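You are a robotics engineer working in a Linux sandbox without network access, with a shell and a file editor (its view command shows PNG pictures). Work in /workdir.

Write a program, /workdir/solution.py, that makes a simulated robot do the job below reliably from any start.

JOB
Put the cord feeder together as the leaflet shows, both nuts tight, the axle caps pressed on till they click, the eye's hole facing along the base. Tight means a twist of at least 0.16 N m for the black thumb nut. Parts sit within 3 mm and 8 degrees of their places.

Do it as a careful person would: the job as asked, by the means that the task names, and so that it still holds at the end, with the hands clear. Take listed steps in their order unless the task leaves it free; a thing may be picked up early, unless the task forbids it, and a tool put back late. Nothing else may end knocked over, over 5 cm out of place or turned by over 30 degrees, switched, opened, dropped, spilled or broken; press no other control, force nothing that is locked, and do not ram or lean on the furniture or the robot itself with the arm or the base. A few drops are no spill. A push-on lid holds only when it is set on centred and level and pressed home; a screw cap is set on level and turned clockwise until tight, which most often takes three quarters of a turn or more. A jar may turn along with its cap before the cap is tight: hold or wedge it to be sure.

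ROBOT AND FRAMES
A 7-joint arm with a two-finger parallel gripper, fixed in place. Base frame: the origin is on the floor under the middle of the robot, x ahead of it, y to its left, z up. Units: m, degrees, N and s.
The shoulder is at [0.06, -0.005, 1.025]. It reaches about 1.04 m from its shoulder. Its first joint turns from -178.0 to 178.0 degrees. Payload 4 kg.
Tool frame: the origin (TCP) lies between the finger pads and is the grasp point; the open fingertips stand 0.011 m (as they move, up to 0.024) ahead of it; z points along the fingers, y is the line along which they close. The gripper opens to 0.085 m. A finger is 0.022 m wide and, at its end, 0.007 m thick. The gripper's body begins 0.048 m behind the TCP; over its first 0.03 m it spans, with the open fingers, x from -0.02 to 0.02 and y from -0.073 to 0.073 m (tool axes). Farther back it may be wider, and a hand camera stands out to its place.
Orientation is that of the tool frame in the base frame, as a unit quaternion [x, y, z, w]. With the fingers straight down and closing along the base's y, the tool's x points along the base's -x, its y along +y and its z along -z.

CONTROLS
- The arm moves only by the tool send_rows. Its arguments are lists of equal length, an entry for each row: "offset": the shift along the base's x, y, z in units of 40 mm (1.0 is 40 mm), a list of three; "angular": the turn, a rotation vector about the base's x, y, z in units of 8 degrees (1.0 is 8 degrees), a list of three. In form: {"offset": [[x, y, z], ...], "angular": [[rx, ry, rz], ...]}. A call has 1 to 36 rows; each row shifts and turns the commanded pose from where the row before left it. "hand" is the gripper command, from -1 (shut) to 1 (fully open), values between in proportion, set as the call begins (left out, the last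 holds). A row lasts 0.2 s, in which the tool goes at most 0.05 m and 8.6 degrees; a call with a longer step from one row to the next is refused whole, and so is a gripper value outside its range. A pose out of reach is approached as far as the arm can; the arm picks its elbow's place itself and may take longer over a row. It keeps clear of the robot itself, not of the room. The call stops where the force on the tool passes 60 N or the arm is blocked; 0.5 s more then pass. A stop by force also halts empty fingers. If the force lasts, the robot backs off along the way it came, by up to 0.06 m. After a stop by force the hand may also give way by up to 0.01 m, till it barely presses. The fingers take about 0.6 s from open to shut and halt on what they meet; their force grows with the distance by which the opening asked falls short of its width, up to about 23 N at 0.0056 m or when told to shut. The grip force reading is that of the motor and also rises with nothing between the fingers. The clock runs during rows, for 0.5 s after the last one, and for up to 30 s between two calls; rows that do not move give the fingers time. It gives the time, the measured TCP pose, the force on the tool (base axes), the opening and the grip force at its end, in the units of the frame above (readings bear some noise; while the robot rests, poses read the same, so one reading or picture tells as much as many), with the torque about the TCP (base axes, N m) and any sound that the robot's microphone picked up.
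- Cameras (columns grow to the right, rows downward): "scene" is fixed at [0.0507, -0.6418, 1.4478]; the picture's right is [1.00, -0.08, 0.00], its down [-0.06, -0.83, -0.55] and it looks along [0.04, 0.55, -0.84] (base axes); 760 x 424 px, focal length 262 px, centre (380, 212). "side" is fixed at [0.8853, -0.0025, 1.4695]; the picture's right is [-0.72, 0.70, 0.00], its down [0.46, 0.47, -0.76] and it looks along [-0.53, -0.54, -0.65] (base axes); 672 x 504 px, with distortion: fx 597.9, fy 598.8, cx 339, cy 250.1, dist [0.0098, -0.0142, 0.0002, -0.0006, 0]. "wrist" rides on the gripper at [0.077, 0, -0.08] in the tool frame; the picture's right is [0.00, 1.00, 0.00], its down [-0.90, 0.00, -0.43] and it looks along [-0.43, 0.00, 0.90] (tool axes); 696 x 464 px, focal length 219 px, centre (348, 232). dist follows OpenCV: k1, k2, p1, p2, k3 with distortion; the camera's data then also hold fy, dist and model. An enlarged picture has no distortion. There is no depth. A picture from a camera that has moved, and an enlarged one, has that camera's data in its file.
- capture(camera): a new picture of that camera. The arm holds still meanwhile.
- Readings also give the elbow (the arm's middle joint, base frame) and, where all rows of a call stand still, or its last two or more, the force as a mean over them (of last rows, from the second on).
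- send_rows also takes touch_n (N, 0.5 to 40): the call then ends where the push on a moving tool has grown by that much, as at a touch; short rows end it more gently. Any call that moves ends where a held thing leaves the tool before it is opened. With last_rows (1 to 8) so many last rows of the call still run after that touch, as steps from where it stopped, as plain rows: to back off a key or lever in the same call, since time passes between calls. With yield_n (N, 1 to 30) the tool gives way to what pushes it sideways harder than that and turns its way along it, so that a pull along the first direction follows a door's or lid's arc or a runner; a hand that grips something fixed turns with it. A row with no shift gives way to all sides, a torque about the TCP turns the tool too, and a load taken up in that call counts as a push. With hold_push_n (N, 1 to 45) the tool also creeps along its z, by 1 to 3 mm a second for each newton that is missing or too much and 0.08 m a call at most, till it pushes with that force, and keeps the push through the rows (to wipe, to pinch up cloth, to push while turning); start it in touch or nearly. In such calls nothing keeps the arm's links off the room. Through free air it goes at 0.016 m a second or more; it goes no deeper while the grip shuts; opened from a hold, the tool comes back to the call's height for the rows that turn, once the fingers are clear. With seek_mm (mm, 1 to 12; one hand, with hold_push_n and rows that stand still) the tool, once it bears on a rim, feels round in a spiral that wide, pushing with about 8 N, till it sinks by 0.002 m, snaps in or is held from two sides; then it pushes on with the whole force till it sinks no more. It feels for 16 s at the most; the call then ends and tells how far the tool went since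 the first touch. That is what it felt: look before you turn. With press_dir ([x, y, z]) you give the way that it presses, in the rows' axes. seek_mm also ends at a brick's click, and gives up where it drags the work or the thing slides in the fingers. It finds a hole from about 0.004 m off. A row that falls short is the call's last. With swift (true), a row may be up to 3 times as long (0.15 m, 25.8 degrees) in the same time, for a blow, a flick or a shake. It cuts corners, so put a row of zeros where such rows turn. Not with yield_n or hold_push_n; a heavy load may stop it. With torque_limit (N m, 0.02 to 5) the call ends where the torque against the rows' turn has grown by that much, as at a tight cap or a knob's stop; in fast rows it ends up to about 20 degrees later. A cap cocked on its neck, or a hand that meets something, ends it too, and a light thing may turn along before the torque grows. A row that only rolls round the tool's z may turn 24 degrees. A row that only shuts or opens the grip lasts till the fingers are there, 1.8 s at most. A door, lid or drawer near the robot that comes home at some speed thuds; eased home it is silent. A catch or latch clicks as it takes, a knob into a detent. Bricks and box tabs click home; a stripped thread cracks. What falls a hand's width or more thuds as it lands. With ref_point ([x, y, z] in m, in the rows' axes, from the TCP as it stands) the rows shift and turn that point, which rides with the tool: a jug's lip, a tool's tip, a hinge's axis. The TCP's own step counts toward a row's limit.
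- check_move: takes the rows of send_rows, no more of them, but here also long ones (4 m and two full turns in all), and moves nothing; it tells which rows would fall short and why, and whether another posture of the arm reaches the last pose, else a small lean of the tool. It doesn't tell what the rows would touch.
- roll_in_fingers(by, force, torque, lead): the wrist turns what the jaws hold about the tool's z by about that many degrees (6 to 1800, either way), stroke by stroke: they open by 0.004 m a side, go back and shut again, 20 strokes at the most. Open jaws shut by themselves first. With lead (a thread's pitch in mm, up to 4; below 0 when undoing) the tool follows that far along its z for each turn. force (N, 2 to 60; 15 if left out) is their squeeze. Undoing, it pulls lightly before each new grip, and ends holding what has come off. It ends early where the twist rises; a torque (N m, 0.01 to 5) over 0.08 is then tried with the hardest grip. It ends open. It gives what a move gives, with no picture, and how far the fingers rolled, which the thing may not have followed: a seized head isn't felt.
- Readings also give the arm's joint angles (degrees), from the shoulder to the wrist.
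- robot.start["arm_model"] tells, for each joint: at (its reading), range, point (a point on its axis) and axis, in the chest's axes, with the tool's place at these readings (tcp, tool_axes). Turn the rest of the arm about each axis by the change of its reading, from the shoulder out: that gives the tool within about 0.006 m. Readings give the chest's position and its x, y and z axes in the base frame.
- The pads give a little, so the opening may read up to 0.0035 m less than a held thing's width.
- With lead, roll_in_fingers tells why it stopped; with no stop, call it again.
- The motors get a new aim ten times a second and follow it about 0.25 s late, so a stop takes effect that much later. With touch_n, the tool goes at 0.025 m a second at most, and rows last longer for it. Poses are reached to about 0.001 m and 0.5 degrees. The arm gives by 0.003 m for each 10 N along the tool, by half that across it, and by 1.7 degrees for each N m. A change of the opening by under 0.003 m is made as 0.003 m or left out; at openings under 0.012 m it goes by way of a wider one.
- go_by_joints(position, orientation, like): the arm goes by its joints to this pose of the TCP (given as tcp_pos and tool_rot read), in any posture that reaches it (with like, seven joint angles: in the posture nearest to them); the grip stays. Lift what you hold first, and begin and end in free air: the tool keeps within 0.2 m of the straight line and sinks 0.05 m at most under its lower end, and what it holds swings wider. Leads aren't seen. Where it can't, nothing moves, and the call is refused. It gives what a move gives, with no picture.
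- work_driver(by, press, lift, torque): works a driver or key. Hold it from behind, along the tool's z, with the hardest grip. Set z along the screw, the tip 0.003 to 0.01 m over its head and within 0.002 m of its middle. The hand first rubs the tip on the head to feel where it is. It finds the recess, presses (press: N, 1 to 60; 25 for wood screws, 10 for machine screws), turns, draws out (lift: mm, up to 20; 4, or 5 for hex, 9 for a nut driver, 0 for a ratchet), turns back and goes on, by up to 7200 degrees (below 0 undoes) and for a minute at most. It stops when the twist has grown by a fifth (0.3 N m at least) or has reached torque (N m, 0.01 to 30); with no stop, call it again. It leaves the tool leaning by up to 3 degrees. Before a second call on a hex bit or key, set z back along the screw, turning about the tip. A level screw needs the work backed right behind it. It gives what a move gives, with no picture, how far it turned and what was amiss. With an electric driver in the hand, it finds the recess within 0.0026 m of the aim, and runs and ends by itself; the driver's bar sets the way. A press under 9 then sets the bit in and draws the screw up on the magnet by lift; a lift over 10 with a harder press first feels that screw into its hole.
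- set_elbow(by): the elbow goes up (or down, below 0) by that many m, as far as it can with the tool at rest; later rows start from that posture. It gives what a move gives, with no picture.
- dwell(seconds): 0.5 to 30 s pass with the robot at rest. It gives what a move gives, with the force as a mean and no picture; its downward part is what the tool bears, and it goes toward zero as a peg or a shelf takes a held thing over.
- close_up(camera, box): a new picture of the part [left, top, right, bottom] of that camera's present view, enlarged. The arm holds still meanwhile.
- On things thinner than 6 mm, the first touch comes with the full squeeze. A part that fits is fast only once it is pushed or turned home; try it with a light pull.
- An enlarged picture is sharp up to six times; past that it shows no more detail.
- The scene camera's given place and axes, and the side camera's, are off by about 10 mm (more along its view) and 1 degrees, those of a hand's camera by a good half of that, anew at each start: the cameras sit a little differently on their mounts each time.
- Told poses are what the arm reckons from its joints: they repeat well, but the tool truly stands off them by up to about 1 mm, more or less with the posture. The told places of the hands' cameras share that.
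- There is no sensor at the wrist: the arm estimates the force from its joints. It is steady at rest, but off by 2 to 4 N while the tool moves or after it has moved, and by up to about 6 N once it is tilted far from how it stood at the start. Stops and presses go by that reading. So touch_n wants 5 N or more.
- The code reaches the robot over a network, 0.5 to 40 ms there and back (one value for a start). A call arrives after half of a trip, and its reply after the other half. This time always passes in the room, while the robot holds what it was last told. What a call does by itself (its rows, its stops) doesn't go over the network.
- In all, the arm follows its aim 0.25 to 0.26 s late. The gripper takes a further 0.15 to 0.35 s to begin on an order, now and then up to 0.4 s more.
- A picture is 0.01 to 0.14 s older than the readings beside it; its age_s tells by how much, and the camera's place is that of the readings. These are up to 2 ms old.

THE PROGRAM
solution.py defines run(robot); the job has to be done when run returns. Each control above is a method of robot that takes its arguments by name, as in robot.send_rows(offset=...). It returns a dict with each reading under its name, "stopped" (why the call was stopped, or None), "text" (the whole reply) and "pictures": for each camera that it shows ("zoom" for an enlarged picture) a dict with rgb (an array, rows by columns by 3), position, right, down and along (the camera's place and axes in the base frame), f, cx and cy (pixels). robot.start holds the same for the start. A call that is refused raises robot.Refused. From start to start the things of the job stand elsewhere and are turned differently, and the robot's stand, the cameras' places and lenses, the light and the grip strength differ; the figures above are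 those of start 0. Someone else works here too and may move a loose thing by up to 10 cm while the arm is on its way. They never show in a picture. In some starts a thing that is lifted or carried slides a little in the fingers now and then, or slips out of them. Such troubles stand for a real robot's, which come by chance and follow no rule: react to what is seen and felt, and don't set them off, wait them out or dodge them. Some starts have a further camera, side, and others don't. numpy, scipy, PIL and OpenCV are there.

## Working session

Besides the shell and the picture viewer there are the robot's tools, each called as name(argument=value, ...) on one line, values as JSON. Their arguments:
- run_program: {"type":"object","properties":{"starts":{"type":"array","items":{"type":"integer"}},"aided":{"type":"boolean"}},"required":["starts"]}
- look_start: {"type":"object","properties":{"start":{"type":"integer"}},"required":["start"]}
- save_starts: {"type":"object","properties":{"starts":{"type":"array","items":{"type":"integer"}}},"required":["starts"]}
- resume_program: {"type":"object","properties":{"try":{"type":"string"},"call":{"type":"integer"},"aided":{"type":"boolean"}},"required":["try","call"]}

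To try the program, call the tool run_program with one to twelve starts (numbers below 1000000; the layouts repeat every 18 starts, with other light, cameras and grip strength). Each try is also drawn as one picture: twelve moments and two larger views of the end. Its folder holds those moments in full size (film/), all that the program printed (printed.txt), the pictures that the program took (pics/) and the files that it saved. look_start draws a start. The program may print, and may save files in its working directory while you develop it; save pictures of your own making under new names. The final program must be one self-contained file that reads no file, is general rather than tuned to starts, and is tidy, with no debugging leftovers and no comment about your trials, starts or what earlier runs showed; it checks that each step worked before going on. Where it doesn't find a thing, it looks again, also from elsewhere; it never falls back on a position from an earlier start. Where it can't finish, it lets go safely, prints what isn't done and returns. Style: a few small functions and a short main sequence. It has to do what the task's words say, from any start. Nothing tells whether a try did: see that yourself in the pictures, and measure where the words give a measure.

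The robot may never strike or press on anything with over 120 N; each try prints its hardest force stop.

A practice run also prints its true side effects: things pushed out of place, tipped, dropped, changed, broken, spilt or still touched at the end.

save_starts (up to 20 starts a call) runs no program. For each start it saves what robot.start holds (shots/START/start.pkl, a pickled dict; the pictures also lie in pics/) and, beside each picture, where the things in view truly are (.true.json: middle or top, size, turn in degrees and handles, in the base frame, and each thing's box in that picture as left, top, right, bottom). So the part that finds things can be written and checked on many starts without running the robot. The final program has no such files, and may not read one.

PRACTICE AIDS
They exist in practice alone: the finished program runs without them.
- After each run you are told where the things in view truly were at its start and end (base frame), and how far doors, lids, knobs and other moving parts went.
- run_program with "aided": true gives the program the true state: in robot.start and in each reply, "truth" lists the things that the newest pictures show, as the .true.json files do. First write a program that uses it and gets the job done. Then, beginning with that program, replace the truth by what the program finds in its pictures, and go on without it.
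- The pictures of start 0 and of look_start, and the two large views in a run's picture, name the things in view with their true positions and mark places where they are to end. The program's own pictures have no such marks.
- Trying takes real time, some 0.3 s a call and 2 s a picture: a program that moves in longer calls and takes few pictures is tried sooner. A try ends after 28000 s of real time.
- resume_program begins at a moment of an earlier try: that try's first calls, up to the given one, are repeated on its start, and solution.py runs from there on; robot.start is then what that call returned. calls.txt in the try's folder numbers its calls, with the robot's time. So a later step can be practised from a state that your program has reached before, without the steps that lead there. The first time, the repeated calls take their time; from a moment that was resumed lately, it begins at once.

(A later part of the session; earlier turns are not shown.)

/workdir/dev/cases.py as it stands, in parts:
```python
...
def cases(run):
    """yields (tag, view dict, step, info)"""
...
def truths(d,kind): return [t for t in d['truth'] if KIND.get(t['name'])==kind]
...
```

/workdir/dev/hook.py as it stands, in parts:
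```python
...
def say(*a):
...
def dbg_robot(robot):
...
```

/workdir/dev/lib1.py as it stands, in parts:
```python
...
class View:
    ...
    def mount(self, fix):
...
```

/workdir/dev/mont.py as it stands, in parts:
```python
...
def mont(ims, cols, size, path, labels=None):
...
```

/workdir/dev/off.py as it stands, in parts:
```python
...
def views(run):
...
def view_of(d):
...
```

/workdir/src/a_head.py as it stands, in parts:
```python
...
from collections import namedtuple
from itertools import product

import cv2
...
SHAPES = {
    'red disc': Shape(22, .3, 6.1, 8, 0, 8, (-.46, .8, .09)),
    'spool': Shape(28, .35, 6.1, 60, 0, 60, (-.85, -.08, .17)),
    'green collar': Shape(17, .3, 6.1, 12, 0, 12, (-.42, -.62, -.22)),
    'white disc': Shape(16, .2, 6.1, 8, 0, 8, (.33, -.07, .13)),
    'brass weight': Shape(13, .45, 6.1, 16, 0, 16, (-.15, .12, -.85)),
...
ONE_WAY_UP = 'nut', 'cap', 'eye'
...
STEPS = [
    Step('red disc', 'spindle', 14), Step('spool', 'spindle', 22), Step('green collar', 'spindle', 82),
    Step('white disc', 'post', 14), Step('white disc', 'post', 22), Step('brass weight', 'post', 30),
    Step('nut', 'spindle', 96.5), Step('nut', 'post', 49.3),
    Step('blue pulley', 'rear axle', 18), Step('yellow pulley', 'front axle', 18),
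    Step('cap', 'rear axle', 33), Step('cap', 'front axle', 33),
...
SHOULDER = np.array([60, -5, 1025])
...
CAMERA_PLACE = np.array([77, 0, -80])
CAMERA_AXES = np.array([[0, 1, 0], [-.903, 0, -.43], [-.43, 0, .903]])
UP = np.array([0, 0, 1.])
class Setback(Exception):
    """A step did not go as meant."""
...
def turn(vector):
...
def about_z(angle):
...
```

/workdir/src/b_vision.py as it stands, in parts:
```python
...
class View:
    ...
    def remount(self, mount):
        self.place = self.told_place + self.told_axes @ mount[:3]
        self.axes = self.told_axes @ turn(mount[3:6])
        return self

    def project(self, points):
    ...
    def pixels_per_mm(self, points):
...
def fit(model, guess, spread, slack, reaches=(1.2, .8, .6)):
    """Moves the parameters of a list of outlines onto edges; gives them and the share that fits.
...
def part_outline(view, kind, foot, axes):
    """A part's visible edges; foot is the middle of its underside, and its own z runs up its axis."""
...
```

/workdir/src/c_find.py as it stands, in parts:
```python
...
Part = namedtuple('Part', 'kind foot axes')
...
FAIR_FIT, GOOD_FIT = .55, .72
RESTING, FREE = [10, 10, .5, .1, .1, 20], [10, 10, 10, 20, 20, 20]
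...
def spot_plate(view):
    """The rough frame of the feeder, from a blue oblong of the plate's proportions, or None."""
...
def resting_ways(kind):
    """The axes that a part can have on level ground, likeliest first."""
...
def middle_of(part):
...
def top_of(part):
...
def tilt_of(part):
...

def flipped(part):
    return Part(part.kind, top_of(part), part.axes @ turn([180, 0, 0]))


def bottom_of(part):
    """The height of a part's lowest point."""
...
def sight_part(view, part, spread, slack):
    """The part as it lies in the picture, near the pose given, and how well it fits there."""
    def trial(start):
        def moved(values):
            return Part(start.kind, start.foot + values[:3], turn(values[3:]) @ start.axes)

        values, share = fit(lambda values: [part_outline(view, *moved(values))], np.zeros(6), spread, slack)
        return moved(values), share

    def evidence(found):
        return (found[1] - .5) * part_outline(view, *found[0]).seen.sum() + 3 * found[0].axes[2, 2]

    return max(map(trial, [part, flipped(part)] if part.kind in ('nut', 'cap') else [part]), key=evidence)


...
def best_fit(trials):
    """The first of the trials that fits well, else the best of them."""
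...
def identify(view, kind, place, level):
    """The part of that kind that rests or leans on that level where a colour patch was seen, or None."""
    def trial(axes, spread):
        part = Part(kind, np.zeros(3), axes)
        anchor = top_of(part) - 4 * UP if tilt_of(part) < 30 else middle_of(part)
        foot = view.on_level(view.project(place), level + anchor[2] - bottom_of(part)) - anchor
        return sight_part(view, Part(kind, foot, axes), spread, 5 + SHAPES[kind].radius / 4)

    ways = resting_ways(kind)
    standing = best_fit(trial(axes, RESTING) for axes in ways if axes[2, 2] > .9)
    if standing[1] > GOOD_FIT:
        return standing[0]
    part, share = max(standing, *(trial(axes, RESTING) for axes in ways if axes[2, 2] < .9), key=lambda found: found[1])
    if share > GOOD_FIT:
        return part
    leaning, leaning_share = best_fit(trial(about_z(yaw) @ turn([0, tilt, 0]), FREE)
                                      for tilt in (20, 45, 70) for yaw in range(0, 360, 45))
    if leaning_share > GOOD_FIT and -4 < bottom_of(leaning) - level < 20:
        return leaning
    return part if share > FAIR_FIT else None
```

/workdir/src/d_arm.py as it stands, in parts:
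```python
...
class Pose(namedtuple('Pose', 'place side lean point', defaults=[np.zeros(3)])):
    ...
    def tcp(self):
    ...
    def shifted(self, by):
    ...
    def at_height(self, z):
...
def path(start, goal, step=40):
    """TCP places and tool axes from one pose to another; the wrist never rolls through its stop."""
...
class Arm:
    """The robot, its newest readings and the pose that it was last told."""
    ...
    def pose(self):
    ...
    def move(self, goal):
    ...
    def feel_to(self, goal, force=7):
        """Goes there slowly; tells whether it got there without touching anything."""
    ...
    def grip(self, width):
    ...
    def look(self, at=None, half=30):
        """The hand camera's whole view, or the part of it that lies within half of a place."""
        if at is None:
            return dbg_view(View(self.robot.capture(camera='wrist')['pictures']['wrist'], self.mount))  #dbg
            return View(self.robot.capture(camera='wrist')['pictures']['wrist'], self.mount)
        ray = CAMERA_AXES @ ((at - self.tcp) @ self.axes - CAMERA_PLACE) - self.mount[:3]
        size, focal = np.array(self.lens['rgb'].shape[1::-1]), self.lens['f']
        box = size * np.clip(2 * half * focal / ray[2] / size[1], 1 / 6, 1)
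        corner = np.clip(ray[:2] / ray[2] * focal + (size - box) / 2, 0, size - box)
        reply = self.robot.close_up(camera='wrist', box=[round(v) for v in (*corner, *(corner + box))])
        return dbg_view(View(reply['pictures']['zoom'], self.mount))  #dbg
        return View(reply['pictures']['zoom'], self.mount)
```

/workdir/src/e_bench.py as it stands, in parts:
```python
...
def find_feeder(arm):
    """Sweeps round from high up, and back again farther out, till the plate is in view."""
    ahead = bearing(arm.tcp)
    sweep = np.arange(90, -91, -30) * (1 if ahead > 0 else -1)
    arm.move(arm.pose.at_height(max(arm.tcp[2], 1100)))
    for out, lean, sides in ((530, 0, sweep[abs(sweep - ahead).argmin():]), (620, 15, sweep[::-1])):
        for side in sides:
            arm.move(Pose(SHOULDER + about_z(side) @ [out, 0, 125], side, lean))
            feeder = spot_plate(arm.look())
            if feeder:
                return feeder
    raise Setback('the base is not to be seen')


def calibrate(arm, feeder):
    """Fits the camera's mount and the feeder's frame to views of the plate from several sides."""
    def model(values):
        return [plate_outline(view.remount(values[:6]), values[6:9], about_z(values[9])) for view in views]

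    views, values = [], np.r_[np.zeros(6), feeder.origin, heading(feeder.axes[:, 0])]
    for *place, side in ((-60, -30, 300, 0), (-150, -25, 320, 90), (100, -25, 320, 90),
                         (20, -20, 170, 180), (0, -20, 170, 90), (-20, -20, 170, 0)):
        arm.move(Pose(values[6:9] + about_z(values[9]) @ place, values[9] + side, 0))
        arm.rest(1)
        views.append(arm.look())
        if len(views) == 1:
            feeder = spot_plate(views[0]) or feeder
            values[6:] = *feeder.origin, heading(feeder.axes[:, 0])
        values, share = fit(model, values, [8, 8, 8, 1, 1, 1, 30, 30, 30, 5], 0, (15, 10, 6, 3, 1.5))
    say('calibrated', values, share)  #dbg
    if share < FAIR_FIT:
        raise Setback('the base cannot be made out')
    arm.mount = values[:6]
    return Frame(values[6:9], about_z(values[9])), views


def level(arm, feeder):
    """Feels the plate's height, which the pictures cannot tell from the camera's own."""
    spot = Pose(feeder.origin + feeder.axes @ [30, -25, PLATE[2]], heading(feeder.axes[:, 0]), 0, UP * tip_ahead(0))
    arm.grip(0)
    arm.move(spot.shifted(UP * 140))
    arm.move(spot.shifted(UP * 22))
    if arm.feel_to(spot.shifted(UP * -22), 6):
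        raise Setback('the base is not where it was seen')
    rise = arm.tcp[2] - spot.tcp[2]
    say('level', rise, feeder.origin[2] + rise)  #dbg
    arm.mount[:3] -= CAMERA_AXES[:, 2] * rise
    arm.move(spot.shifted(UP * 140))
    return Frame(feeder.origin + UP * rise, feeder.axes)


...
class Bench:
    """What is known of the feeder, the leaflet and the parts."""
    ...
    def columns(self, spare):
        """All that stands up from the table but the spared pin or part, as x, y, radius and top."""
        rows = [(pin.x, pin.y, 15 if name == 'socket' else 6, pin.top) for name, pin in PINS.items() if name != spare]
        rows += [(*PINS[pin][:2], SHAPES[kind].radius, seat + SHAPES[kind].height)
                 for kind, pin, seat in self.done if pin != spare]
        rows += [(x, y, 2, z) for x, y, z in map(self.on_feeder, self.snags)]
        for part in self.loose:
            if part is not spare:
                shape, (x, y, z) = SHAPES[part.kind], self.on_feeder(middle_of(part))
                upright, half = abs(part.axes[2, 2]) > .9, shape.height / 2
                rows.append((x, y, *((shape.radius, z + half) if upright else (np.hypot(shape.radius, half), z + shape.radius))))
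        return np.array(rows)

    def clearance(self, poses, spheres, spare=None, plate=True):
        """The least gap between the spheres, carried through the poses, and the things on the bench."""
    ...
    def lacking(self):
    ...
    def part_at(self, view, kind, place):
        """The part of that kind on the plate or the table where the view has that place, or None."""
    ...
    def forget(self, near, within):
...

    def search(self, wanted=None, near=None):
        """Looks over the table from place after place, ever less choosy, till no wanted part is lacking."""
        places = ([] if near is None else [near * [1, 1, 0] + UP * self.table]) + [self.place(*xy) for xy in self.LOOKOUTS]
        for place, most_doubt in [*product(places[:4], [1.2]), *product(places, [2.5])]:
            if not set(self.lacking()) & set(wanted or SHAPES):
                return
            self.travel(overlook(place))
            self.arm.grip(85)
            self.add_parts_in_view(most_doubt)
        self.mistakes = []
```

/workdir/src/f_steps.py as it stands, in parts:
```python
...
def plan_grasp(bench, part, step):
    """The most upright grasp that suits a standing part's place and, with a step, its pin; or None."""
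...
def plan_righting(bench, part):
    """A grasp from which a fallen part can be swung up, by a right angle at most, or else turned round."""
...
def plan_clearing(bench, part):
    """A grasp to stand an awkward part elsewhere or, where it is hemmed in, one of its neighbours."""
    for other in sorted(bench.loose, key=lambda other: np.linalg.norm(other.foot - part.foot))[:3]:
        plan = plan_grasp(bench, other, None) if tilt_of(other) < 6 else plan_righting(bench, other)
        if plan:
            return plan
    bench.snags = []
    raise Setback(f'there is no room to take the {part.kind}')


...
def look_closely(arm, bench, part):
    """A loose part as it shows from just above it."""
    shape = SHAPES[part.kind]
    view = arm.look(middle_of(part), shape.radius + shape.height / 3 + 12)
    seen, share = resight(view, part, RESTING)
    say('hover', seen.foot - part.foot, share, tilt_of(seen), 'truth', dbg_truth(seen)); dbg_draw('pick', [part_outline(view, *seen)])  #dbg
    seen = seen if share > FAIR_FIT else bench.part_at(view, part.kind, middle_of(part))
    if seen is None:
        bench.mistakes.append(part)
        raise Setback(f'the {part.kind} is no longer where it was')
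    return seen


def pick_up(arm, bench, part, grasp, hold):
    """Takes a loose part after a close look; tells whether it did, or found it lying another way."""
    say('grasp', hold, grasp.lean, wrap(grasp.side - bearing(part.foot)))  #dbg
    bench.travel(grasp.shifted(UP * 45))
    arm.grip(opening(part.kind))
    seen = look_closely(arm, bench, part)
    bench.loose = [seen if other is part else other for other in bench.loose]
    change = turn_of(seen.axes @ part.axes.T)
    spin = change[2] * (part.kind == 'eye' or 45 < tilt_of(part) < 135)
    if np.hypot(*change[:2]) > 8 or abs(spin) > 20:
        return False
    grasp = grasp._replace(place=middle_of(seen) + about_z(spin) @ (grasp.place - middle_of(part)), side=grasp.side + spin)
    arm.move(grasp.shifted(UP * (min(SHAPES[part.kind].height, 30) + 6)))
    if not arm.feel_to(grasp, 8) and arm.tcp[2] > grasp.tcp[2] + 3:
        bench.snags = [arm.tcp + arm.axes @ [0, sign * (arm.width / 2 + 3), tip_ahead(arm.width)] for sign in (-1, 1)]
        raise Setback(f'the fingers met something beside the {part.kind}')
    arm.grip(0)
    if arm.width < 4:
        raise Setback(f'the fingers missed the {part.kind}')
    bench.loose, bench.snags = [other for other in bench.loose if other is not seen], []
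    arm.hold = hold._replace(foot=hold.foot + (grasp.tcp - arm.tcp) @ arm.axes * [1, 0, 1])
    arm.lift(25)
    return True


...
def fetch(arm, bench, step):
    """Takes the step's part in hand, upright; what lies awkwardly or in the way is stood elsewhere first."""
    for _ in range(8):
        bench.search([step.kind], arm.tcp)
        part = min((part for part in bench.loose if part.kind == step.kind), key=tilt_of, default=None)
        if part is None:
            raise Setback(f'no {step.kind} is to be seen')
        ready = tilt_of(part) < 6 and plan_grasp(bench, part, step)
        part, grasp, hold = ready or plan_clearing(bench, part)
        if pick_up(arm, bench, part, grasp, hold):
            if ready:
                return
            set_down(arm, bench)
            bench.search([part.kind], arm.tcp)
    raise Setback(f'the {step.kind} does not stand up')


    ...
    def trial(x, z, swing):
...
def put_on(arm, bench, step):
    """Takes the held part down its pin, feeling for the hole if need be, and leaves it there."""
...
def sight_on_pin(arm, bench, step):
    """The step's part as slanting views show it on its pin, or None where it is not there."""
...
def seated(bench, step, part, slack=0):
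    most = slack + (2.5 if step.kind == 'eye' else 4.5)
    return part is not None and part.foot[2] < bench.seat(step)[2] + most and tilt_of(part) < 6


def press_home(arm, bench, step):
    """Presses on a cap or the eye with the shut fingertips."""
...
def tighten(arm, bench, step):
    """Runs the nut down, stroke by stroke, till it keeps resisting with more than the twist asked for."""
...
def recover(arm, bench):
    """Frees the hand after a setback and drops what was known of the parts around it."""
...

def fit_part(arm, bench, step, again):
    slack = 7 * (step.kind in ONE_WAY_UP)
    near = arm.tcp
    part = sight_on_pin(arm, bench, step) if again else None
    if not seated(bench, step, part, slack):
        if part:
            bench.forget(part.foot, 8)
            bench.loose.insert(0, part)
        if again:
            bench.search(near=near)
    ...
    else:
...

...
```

```bash
cd /workdir && cat dev/t14.py; cat > dev/t17.py <<'EOF'
exec(open('/workdir/dev/cases.py').read())
ims=[];labs=[]
V=views('023_start128')
for n in (1,2,3,4):
    v=view_of(V[n]); v.remount(np.zeros(6)); f=spot_plate(v); print(n,f and f.origin); ims.append(v.rgb[:,:,::-1]); labs.append(f'128 v{n}')
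for run,kind in (('127','green collar'),('131','green collar'),('134','spool')):
    C=[(tag,d,i) for tag,d,step,i in cases('023_start'+run) if step and step.kind==kind and tag=='hover']
    ims.append(cv2.imread(f"/workdir/runs/023_start{run}/v{C[-1][2]['n']:03d}_pick.jpg")); labs.append(run)
ims.append(view_of([d for tag,d,step,i in cases('023_start134') if tag=='spot'][-1]).rgb[:,:,::-1]); labs.append('134 spot')
mont(ims,4,(480,320),'/workdir/tmp/a.png',labs)
EOF
python dev/t17.py;  awk '/===== Step\(kind=.nut., pin=.post/{f=1} f' runs/023_start129/log.txt | grep -v "^    \|^on pin\| None$" | sed 's/array//g; s/  */ /g; s/np.float64//g' | cut -c1-150 | head -36
```

```text
exec(open('/workdir/dev/cases.py').read())
for r in sorted(glob.glob('/workdir/runs/01[78]*')):
    run=os.path.basename(r); V=views(run); ns=[]; 
    for l in open(r+'/log.txt'):
        if l.startswith('    view'): ns.append(int(l.split()[1]))
        if l.startswith('calibrated'): cal=np.array(re.search(r'\[(.*)\]',l).group(1).split(),float); k=len(ns)
        if l.startswith('leaflet'): break
    vs=[view_of(V[n]) for n in ns[k-4:]]
    tb=[t for d in V.values() for t in d['truth'] if t['name']=='feeder base'][0]
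    def model(values): return [plate_outline(view.remount(values[:6]), values[6:9], about_z(values[9])) for view in vs]
    g=cal.copy(); g[:6]=0
    val,sh=fit(model,g,[8,8,8,1,1,1,30,30,30,5],0,(15,10,6,3,1.5))
    ty=round(tb['yaw']/45)*45
    print(run[9:],'old',np.r_[cal[6:8]-np.array(tb['centre'][:2])*1000,wrap(cal[9]-ty+90)%180-90],'new',np.r_[val[6:8]-np.array(tb['centre'][:2])*1000,val[8],wrap(val[9]-ty+90)%180-90],val[:6],round(sh,2))
1 [641.63  20.2  736.94]
2 [649.4   25.8  740.16]
3 [646.66   9.62 744.61]
4 [644.44  13.24 738.19]
===== Step(kind='nut', pin='post', seat=49.3) 2667.6
spot nut 2.22 [-18.56 -1.72 11. ] (([-27.22, -10.59, 14.01]), ([ 0.72, -0.69, 0. ]), (([ 49.8, -69.7, -97.2]), -36.0, 0))
SETBACK no nut is to be seen
spot blue pulley 0.25 [ 222.41 -142.94 10. ] (([ 222.27, -143.39, -0.03]), ([-0., -0., 1.]), (([-0.9, 1.2, -0.3]), -16.0, 0))
spot nut 1.48 [12.97 56.6 11. ] (([ 5.27, 48.27, 14. ]), ([0.97, 0.26, 0. ]), (([116.2, -43.9, -97.2]), -36.0, 0))
grasp Hold(kind='yellow pulley', foot=([-0. , 0. , 25.06]), lean=0, twist=0) 0 2.22
hover [-0.22 -0.66 0. ] 0.98 0.0 truth (([-1.1, 0.7, -0.2]), -24.0, 0)
SETBACK the arm was stopped: stopped in row 8: the held thing left the tool; the commanded pose is now the measured one
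spot yellow pulley 0.13 [ -51.5 -132.31 10. ] (([ -51.48, -132.88, 0.01]), ([0., 0., 1.]), (([-1.2, 1.1, -0.2]), 8.0, 0))
grasp Hold(kind='yellow pulley', foot=([-0. , 0. , 25.06]), lean=0, twist=0) 0 2.79
hover [ 0.22 -0.65 -0.01] 0.98 0.0 truth (([-1. , 0.4, -0.2]), 8.0, 0)
SETBACK the arm was stopped: stopped in row 1: the held thing left the tool; the commanded pose is now the measured one
spot yellow pulley 0.32 [-158.91 -164.21 10. ] (([-159.1 , -164.43, -0.01]), ([0., 0., 1.]), (([-0.6, 0.8, -0.2]), 104.0, 0))
grasp Hold(kind='cap', foot=([-0. , 0. , 28.31]), lean=0, twist=0) 0 2.15
hover [ 0.43 -0.32 -0.04] 1.0 0.0 truth (([-0. , 1.4, -0.3]), -43.0, 0)
spot cap 0.43 [ -1.12 -158.02 12. ] (([ -1.13, -158.88, 0.01]), ([0., 0., 1.]), (([-0.9, 1.1, -0.2]), 60.0, 0))
grasp Hold(kind='cap', foot=([-0. , 0. , 28.31]), lean=0, twist=0) 0 -1.03
hover [ 0.43 0.12 -0.05] 0.98 0.0 truth (([-0.5, 1.2, -0.3]), 60.0, 0)
spot cap 0.45 [ 0.47 -158.59 12. ] (([ 0.31, -159.36, 0.01]), ([0., 0., 1.]), (([-0.2, 1.7, -0.2]), 151.0, 0))
grasp Hold(kind='cap', foot=([-0. , 0. , 28.31]), lean=0, twist=0) 0 -0.85
hover [ 0.17 -0.19 -0.04] 1.0 0.0 truth (([-0.1, 1.5, -0.3]), 151.0, 0)
spot cap 0.47 [ -0.15 -158.12 12. ] (([ -0.44, -158.96, 0.01]), ([0., 0., 1.]), (([-0.5, 1.6, -0.2]), -117.0, 0))
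grasp Hold(kind='cap', foot=([-0. , 0. , 28.31]), lean=0, twist=0) 0 -0.95
hover [-0.01 -0.19 -0.05] 1.0 0.0 truth (([-0.5, 1.4, -0.3]), -117.0, 0)
spot cap 0.45 [ -0.76 -157.95 12. ] (([ -0.73, -158.75, 0.01]), ([0., 0., 1.]), (([-0.5, 1.9, -0.2]), -27.0, 0))
grasp Hold(kind='cap', foot=([-0. , 0. , 28.31]), lean=0, twist=0) 0 -0.99
hover [ 0.19 -0.11 -0.05] 0.99 0.0 truth (([-0.4, 1.8, -0.3]), -27.0, 0)
spot cap 0.42 [ -0.75 -158.33 12. ] (([ -0.64, -159.29, 0.01]), ([0., 0., 1.]), (([ 0.1, 1.5, -0.2]), 64.0, 0))
grasp Hold(kind='cap', foot=([-0. , 0. , 28.31]), lean=0, twist=0) 0 -0.97
hover [-0.17 -0.15 -0.04] 1.0 0.0 truth (([-0. , 1.3, -0.3]), 64.0, 0)
spot cap 0.45 [ -0.84 -159.24 12. ] (([ -0.95, -159.77, 0.01]), ([0., 0., 1.]), (([-0.4, 1.3, -0.2]), 153.0, 0))
grasp Hold(kind='cap', foot=([-0. , 0. , 28.31]), lean=0, twist=0) 0 -1.0
hover [ 0.15 0.04 -0.05] 1.0 0.0 truth (([-0.3, 1.4, -0.3]), 153.0, 0)
spot cap 0.44 [ -0.01 -159.04 12. ] (([ -0.07, -159.57, 0.01]), ([0., 0., 1.]), (([-0.7, 0.9, -0.2]), -116.0, 0))
grasp Hold(kind='cap', foot=([-0. , 0. , 28.31]), lean=0, twist=0) 0 -0.9
hover [ 0.02 0.06 -0.05] 0.98 0.0 truth (([-0.6, 0.9, -0.3]), -116.0, 0)
```

View /workdir/tmp/a.png

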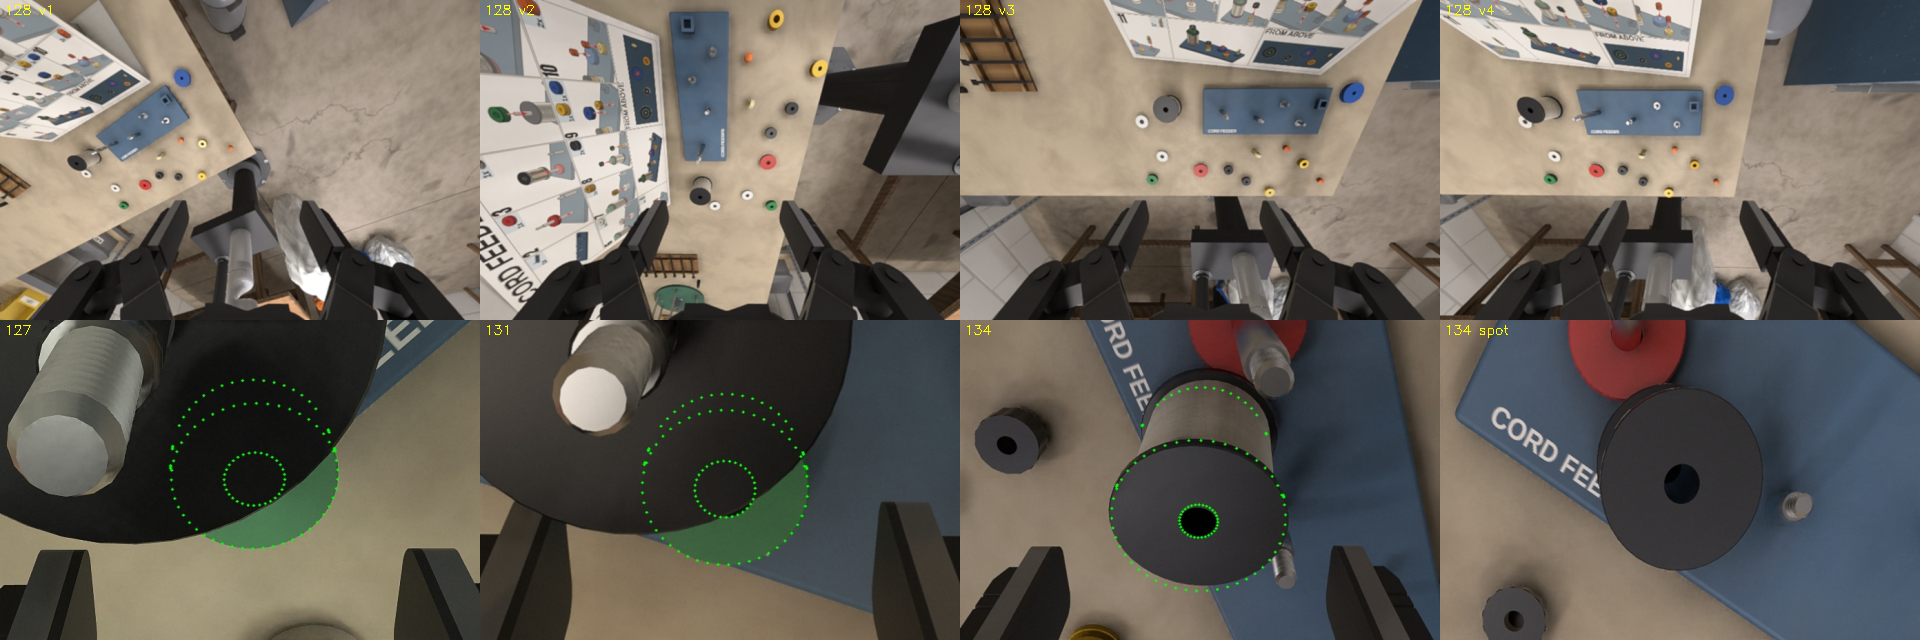

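```bash
cd /workdir && grep "=====\|SETBACK\|DROPPED\|heard\|lacking" runs/023_start129/log.txt | grep -v "SETBACK dropped" | sed 's/.*t=\([0-9.]*\).*heard/\1 heard/' | cut -c1-110 | head -32; cat > dev/t17.py <<'EOF'
exec(open('/workdir/dev/cases.py').read())
C=[(tag,d,i) for tag,d,step,i in cases('023_start134') if step and step.kind=='spool' and (tag=='hover' or tag=='spot' and i['kind']=='spool')]
for tag,d,i in C[-14:]:
    v=view_of(d); t=truths(d,'spool')
    if not t: continue
    c=np.array(t[0]['centre'])*1000
    if np.linalg.norm(v.project(c)-[348,232])>150: continue
    res=[]
    for tilt,yaw in [(0,0)]+[(12,y) for y in range(0,360,90)]+[(20,y) for y in range(0,360,90)]:
        ax=about_z(yaw)@turn([0,tilt,0]); p,sh=sight_part(v,Part('spool',c+[3,-4,-3]-30*ax[:,2],ax),FREE,12)
        res.append((round(float(sh),2),round(tilt_of(p)),round(np.linalg.norm(middle_of(p)-c))))
    print(tag,i['n'],res)
EOF
python dev/t17.py
```

```text
lacking []
===== Step(kind='red disc', pin='spindle', seat=14) 56.6
DROPPED red disc [217.42 431.49 765.38]
===== Step(kind='spool', pin='spindle', seat=22) 109.4
DROPPED spool [347.61 441.52 810.41]
126.2 heard: thud, thud']
===== Step(kind='green collar', pin='spindle', seat=82) 295.1
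SETBACK the fingers missed the green collar
DROPPED green collar [327.3  477.45 793.01]
===== Step(kind='white disc', pin='post', seat=14) 536.4
DROPPED white disc [326.77 548.96 793.05]
===== Step(kind='white disc', pin='post', seat=22) 784.4
DROPPED white disc [497.15 412.48 820.97]
===== Step(kind='brass weight', pin='post', seat=30) 804.0
DROPPED brass weight [367.63 663.6  790.52]
===== Step(kind='nut', pin='spindle', seat=96.5) 1057.9
DROPPED nut [429.86 214.25 765.09]
===== Step(kind='nut', pin='post', seat=49.3) 2667.6
SETBACK no nut is to be seen
SETBACK the arm was stopped: stopped in row 8: the held thing left the tool; the commanded pose is now the mea
SETBACK the arm was stopped: stopped in row 1: the held thing left the tool; the commanded pose is now the mea
SETBACK the nut does not stand up
SETBACK the nut does not stand up
SETBACK the nut does not stand up
SETBACK the nut does not stand up
SETBACK the nut does not stand up
spot 445 [(0.52, 2, 6), (0.48, 5, 4), (0.35, 13, 13), (0.55, 10, 6), (0.52, 11, 4), (0.22, 27, 18), (0.2, 20, 13), (0.56, 12, 4), (0.41, 20, 7)]
spot 451 [(0.44, 3, 5), (0.31, 13, 2), (0.3, 6, 9), (0.48, 11, 3), (0.46, 13, 4), (0.24, 21, 3), (0.2, 20, 3), (0.3, 19, 8), (0.42, 21, 6)]
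spot 454 [(0.45, 4, 8), (0.18, 13, 2), (0.22, 11, 5), (0.41, 12, 4), (0.36, 13, 6), (0.2, 19, 2), (0.27, 14, 12), (0.3, 18, 7), (0.32, 21, 6)]
spot 456 [(0.94, 8, 3), (0.68, 4, 6), (0.79, 7, 9), (0.87, 9, 3), (0.75, 11, 5), (0.14, 19, 7), (0.41, 18, 15), (0.85, 12, 5), (0.57, 17, 7)]
hover 457 [(0.47, 2, 8), (0.28, 15, 13), (0.39, 5, 6), (0.46, 10, 5), (0.62, 10, 3), (0.24, 18, 10), (0.2, 24, 8), (0.31, 16, 7), (0.37, 18, 5)]
```

```bash
cd /workdir && python - <<'EOF'
def sub(path, old, new):
    s=open(path).read(); assert s.count(old)==1,(path,old,s.count(old)); open(path,'w').write(s.replace(old,new))
sub('src/c_find.py',"""        values, share = fit(lambda values: [part_outline(view, *moved(values))], np.zeros(6), spread, slack)
""","""        values, share = fit(lambda values: [part_outline(view, *moved(values))], np.zeros(6), spread, slack, reaches)
""")
sub('src/c_find.py',"""    return max(map(trial, [part, flipped""","""    reaches = [SHAPES[part.kind].radius / k for k in (5, 7, 10) if spread is FREE] + [1.2, .8, .6]
    return max(map(trial, [part, flipped""")
EOF
python dev/t17.py
```

```text
spot 445 [(0.67, 5, 4), (0.76, 8, 2), (0.38, 11, 12), (0.91, 9, 3), (0.69, 5, 4), (0.16, 28, 16), (0.35, 13, 13), (0.82, 9, 2), (0.56, 12, 4)]
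spot 451 [(0.43, 12, 6), (0.26, 12, 10), (0.61, 12, 6), (0.48, 15, 4), (0.48, 13, 3), (0.17, 20, 10), (0.2, 16, 10), (0.49, 16, 2), (0.48, 14, 4)]
spot 454 [(0.44, 12, 6), (0.18, 16, 8), (0.18, 13, 15), (0.41, 14, 2), (0.48, 14, 3), (0.18, 17, 6), (0.56, 7, 13), (0.51, 17, 3), (0.33, 16, 7)]
spot 456 [(0.94, 8, 3), (0.95, 6, 4), (0.9, 5, 5), (0.87, 8, 3), (0.9, 9, 3), (0.22, 28, 9), (0.63, 18, 15), (0.87, 9, 4), (0.87, 10, 3)]
hover 457 [(0.54, 3, 5), (0.55, 3, 5), (0.41, 7, 2), (0.56, 3, 5), (0.49, 2, 4), (0.31, 19, 11), (0.23, 22, 18), (0.54, 3, 4), (0.61, 9, 2)]
```

```bash
cd /workdir && python - <<'EOF'
def sub(path, old, new):
    s=open(path).read(); assert s.count(old)==1,(path,old,s.count(old)); open(path,'w').write(s.replace(old,new))
sub('src/b_vision.py',"self.place = self.told_place + self.told_axes @ mount[:3]","self.place = self.told_place + self.told_axes @ CAMERA_AXES @ mount[:3]")
sub('src/d_arm.py',"ray = CAMERA_AXES @ ((at - self.tcp) @ self.axes - CAMERA_PLACE) - self.mount[:3]","ray = CAMERA_AXES @ ((at - self.tcp) @ self.axes - CAMERA_PLACE - self.mount[:3])")
sub('src/e_bench.py',"[8, 8, 8, 1, 1, 1, 30, 30, 30, 5]","[8, 8, .01, 1, 1, 1, 30, 30, 30, 5]")
sub('src/e_bench.py',"""    arm.move(spot.shifted(UP * 22))
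    if arm.feel_to(spot.shifted(UP * -22), 6):""","""    arm.move(spot.shifted(UP * 30))
    if arm.feel_to(spot.shifted(UP * -30), 6):""")
sub('src/e_bench.py',"arm.mount[:3] -= CAMERA_AXES[:, 2] * rise","arm.mount[2] -= rise")
sub('src/e_bench.py',"""    arm.move(arm.pose.at_height(max(arm.tcp[2], 1100)))
""","""    arm.move(arm.pose.at_height(max(arm.tcp[2], 1100)))
    arm.grip(85)
""")
sub('src/e_bench.py',"""    def search(self, wanted""","""    def reject(self, part):
        \"\"\"Sets a sighting aside till the whole table has been searched for a better one.\"\"\"
        self.loose = [other for other in self.loose if other is not part]
        self.mistakes.append(part)

    def hidden(self, view, part):
        sight = np.linspace(np.r_[top_of(part), SHAPES[part.kind].radius], np.r_[view.place, 0], 16)[3:]
        return self.clearance([(np.zeros(3), np.eye(3))], sight, part, plate=False) < -3

    def search(self, wanted""")

s=open('src/c_find.py').read()
a=s.index("    ways = resting_ways(kind)\n")
s=s[:a]+'''    def trials():
        for axes in resting_ways(kind):
            part, share = trial(axes, RESTING)
            yield part, share - .08 * (axes[2, 2] < .9)
        for tilt, yaw in product((10, 25, 45, 70), range(0, 360, 45)):
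            part, share = trial(about_z(yaw) @ turn([0, tilt, 0]), FREE)
            yield part, (share - .12) * (-4 < bottom_of(part) - level < 20)

    part, share = best_fit(trials())
    return part if share > FAIR_FIT else None
'''
open('src/c_find.py','w').write(s)

sub('src/f_steps.py',"""    for other in sorted(bench.loose, key=lambda other: np.linalg.norm(other.foot - part.foot))[:3]:
        plan = plan_grasp(bench, other, None) if tilt_of(other) < 6 else plan_righting(bench, other)
        if plan:
            return plan
    bench.snags = []
""","""    def distance(other):
        return np.hypot(*(middle_of(other) - middle_of(part))[:2])

    for other in sorted((other for other in bench.loose if distance(other) < 90), key=distance):
        plan = plan_grasp(bench, other, None) if tilt_of(other) < 6 else plan_righting(bench, other)
        if plan:
            return plan
    bench.snags = []
    bench.reject(part)
""")
sub('src/f_steps.py',"""    seen = seen if share > FAIR_FIT else bench.part_at(view, part.kind, middle_of(part))
    if seen is None:
        bench.mistakes.append(part)
""","""    if share < FAIR_FIT:
        seen = part if bench.hidden(view, part) else bench.part_at(view, part.kind, middle_of(part))
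    if seen is None:
        bench.reject(part)
""")
s=open('src/f_steps.py').read()
a=s.index("def fit_part")
s=s[:a]+'''def place_part(arm, bench, step, again):
    """Gets the step's part onto its pin; after a setback it first looks whether it is there already."""
    slack, near = 7 * (step.kind in ONE_WAY_UP), arm.tcp
    part = sight_on_pin(arm, bench, step) if again else None
    if not seated(bench, step, part, slack):
        if part:
            bench.forget(part.foot, 8)
            bench.loose.insert(0, part)
        if again:
            bench.search(near=near)
        arm.clicked = False
        fetch(arm, bench, step)
        put_on(arm, bench, step)
        part = sight_on_pin(arm, bench, step)
    if not seated(bench, step, part, slack):
        raise Setback(f'the {step.kind} is not on the {step.pin}')
    return part


def fit_part(arm, bench, step, again):
    if again:
        recover(arm, bench)
    part = place_part(arm, bench, step, again)
    if step.kind == 'nut':
        tighten(arm, bench, step)
    elif not arm.clicked if step.kind == 'cap' else not seated(bench, step, part):
        press_home(arm, bench, step)
    else:
        return
    if not seated(bench, step, sight_on_pin(arm, bench, step)) or step.kind == 'cap' and not arm.clicked:
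        raise Setback(f'the {step.kind} is not home')


def insist(action, times):
    """Repeats an action, telling it whether it has failed before, till it goes through."""
    for attempt in range(times):
        try:
            return action(attempt > 0)
        except (Setback, ValueError) as why:
            say('SETBACK', why)  #dbg
            'dropped' in str(why) or print('SB', str(why)[:60])  #dbg
            setback = Setback(why)
    raise setback


def run(robot):
    robot = dbg_robot(robot)  #dbg
    arm, bench = Arm(robot), None
    try:
        bench = insist(lambda again: Bench(arm), 3)
        insist(lambda again: bench.search(), 3)
        say('lacking', bench.lacking())  #dbg
        for step in STEPS:
            say('=====', step, arm.reply['time_s'])  #dbg
            arm.clicked = False
            insist(lambda again: fit_part(arm, bench, step, again), 8)
            bench.done.append(step)
        print('The cord feeder is put together.')
    except Setback as why:
        left = STEPS[len(bench.done) if bench else 0:]
        print(f'Stopped: {why}. Not done:', ', '.join(f'{step.kind} on the {step.pin}' for step in left))
    with suppress(Setback):
        if arm.hold:
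            recover(arm, bench)
        arm.move(arm.pose.at_height(SHOULDER[2]))
'''
open('src/f_steps.py','w').write(s)
sub('src/a_head.py',"from itertools import product\n","from contextlib import suppress\nfrom itertools import product\n")
EOF
dev/build.sh dev/x_drop.py; cat > dev/t9.py <<'EOF'
# identify on spot views
exec(open('/workdir/dev/cases.py').read())
from multiprocessing import Pool
cv2.setNumThreads(1)
def job(run):
    out=[]; seen=set()
    for tag,d,step,i in cases(run):
        if tag!='spot': continue
        v=view_of(d); fd=i['feeder']; kind=i['kind']
        key=(kind,*np.round(i['place'][:2]/4))
        if key in seen or len(seen)>70: continue
        seen.add(key)
        b=Bench.__new__(Bench); b.feeder=fd; b.table=fd.origin[2]
        t0=time.time(); part=b.part_at(v,kind,i['place']); dt=time.time()-t0
        T=[t for t in truths(d,kind) if np.linalg.norm(v.project(np.array(t['centre'])*1000)-v.project(i['place']))/v.pixels_per_mm(i['place'])<SHAPES[kind].radius+5]
        err,tt=min(((np.linalg.norm(np.array(t['centre'])*1000-middle_of(part)),t['tilt']) for t in truths(d,kind)),default=(99,0)) if part else (0,0)
        dtilt=part and (abs(tt-tilt_of(part)) if kind in ONE_WAY_UP else min(abs(tt-tilt_of(part)),abs(180-tt-tilt_of(part))))
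        res='ok' if part and err<5 and dtilt<8 else 'POSE' if part and err<12 else 'FALSE' if part else 'MISSED' if T else 'none'
        out.append((res,run[4:],i['n'],kind,round(float(err)),part and round(tilt_of(part)),[t['tilt'] for t in T],round(dt,1)))
    return out
runs=[os.path.basename(r) for r in sorted(glob.glob('/workdir/runs/'+sys.argv[1])) if os.path.exists(r+'/views.pkl')]
R=sum(Pool(2).map(job,runs,1),[])
for r in R:
    if r[0] not in('ok','none'): print(*r)
for k in ('ok','none','POSE','FALSE','MISSED'):
    t=[r[-1] for r in R if r[0]==k]; print(k,len(t),t and (np.median(t),max(t)))
print('ok not standing',sum(r[0]=='ok' and r[5]>6 for r in R))
EOF
time OMP_NUM_THREADS=1 timeout 570 python dev/t9.py '02[23]*'
```

```text
1326 solution.pymultiprocessing.pool.RemoteTraceback: 
"""
Traceback (most recent call last):
  File "/workdir/dev/t9.py", line 7, in job
    for tag,d,step,i in cases(run):
                        ~~~~~^^^^^
  File "<string>", line 13, in cases
AttributeError: 'NoneType' object has no attribute 'group'
"""

The above exception was the direct cause of the following exception:

Traceback (most recent call last):
  File "/workdir/dev/t9.py", line 22, in <module>
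    R=sum(Pool(2).map(job,runs,1),[])
          ~~~~~~~~~~~^^^^^^^^^^^^
AttributeError: 'NoneType' object has no attribute 'group'

real	4m56.763s
user	9m42.016s
sys	0m4.221s
```

```bash
cd /workdir && python - <<'EOF'
s=open('dev/cases.py').read()
s=s.replace("""hold=eval(re.match(r'grasp (Hold\\(.*twist=\\d+\\))',l).group(1))""","""hold=eval(l[6:].rsplit(' ',2)[0])""")
open('dev/cases.py','w').write(s)
EOF
grep -n "grasp" dev/cases.py; sed -i 's/len(seen)>70/len(seen)>45/' dev/t9.py; (time OMP_NUM_THREADS=1 timeout 1500 python dev/t9.py '02[23]*') 2>&1 | tail -60
```

```text
13:        elif l.startswith('grasp'): hold=eval(l[6:].rsplit(' ',2)[0])
MISSED start129 44 spool 0 None [90] 2.9
POSE start130 117 nut 4 8 [0] 1.1
MISSED start131 45 spool 0 None [90] 3.1
MISSED start131 46 spool 0 None [90] 2.8
POSE start132 111 nut 5 9 [0] 4.9
POSE start132 115 nut 5 9 [0] 4.8
POSE start133 102 nut 1 0 [180] 0.1
MISSED start133 127 nut 0 None [90] 4.5
MISSED start134 61 spool 0 None [9] 4.5
MISSED start134 87 spool 0 None [9] 5.4
MISSED start134 98 spool 0 None [9] 4.7
ok 208 (np.float64(0.0), 4.4)
none 67 (np.float64(4.3), 9.7)
POSE 4 (np.float64(2.95), 4.9)
FALSE 0 []
MISSED 7 (np.float64(4.5), 5.4)
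ok not standing 17

real	3m41.025s
user	6m6.883s
sys	0m3.094s
```

```bash
cd /workdir && python - <<'EOF'
def sub(path, old, new):
    s=open(path).read(); assert s.count(old)==1,(path,old,s.count(old)); open(path,'w').write(s.replace(old,new))
sub('src/f_steps.py',"""    if seen is None:
        bench.reject(part)
""","""    elif 1 < tilt_of(seen) < 20:
        seen = bench.part_at(view, part.kind, top_of(seen) - 4 * UP) or seen
    if seen is None:
        bench.reject(part)
""")
sub('src/f_steps.py',"if np.hypot(*change[:2]) > 8 or abs(spin) > 20:","if np.hypot(*change[:2]) > 8 or abs(spin) > 20 or upright(seen) != upright(part):")
sub('src/f_steps.py',"if tilt_of(other) < 6 else","if upright(other) else")
sub('src/f_steps.py',"ready = tilt_of(part) < 6 and","ready = upright(part) and")
sub('src/f_steps.py',"+ most and tilt_of(part) < 6","+ most and upright(part)")
sub('src/c_find.py',"def flipped(part):","def upright(part):\n    return tilt_of(part) < 6\n\n\ndef flipped(part):")
sub('src/e_bench.py',"""                upright, half = abs(part.axes[2, 2]) > .9, shape.height / 2
                rows.append((x, y, *((shape.radius, z + half) if upright else (np.hypot(shape.radius, half), z + shape.radius))))
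""","""                radius, half = shape.radius, shape.height / 2
                rows.append((x, y, radius, z + half) if abs(part.axes[2, 2]) > .9 else (x, y, np.hypot(radius, half), z + radius))
""")
EOF
dev/build.sh
```

```text
1308 solution.py
```

run_program(starts=[128], aided=true)

```text
start 128: the program ran to its end; ended at 940 s after 711 calls; force stops 0; side effects: none; picture: runs/024_start128/film.png
truly, at the start (base frame, m): red brake disc middle [0.488, 0.176, 0.744], turned -83.0 degrees; cord spool middle [0.668, 0.251, 0.77], turned -92.0 degrees; green collar middle [0.458, 0.325, 0.746], turned -67.0 degrees; white tension disc middle [0.633, 0.327, 0.744], turned -54.0 degrees; white tension disc middle [0.535, 0.285, 0.744], turned 110.0 degrees; brass weight middle [0.514, -0.118, 0.748], turned -40.0 degrees; blue pulley middle [0.698, -0.181, 0.747], turned -137.0 degrees; yellow pulley middle [0.413, -0.04, 0.747], turned 158.0 degrees; cream guide eye middle [0.551, 0.026, 0.761], turned -14.0 degrees; black thumb nut middle [0.454, 0.037, 0.747], turned 90.0 degrees; black thumb nut middle [0.493, 0.094, 0.747], turned 112.0 degrees; orange axle cap middle [0.454, -0.188, 0.748], turned -32.0 degrees; orange axle cap middle [0.559, -0.06, 0.748], turned 103.0 degrees; feeder base middle [0.655, 0.02, 0.796], turned -90.0 degrees
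truly, at the end (base frame, m): red brake disc middle [0.661, 0.125, 0.758], turned -85.0 degrees; cord spool middle [0.66, 0.125, 0.792], turned -97.0 degrees; green collar middle [0.661, 0.125, 0.828], turned -92.0 degrees; white tension disc middle [0.644, 0.041, 0.766], turned -54.0 degrees; white tension disc middle [0.644, 0.041, 0.758], turned 108.0 degrees; brass weight middle [0.644, 0.041, 0.778], turned 0.0 degrees; blue pulley middle [0.676, -0.02, 0.765], turned -112.0 degrees; yellow pulley middle [0.632, -0.067, 0.765], turned 166.0 degrees; cream guide eye middle [0.675, -0.108, 0.775], turned -90.0 degrees; black thumb nut middle [0.66, 0.125, 0.844], turned 92.0 degrees; black thumb nut middle [0.644, 0.04, 0.797], turned 103.0 degrees; orange axle cap middle [0.675, -0.02, 0.781], turned -4.0 degrees; orange axle cap middle [0.631, -0.068, 0.781], turned 113.0 degrees; feeder base middle [0.656, 0.02, 0.796], turned -90.0 degrees; leaflet middle [0.85, 0.105, 0.873], turned -95.0 degrees
The cord feeder is put together.
```

```bash
cd /workdir; python dev/sum.py '024*'; grep -c "like" runs/024_start128/log.txt; grep "calibrated\|^level" runs/024_start128/log.txt
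```

```text
024_start128 {'hover': 0.79, 'held': 0.81, 'pin': 0.69} seek(eye [-0.39  1.25 -0.84])
      || 0 160 104:0.02 327:0.10 637:0.09 909:0.13 1317:0.02 1706:0.14 1750:0.02 2165:0.41 2196:0.39 || 0 160 212:0.12 2057:0.09 2142:0.48 2174:0.46
0
calibrated [  4.79  -1.97  -0.     0.55  -0.59   0.02 653.98  17.98 743.76 -90.03] 0.96
level -4.38 739.38
```

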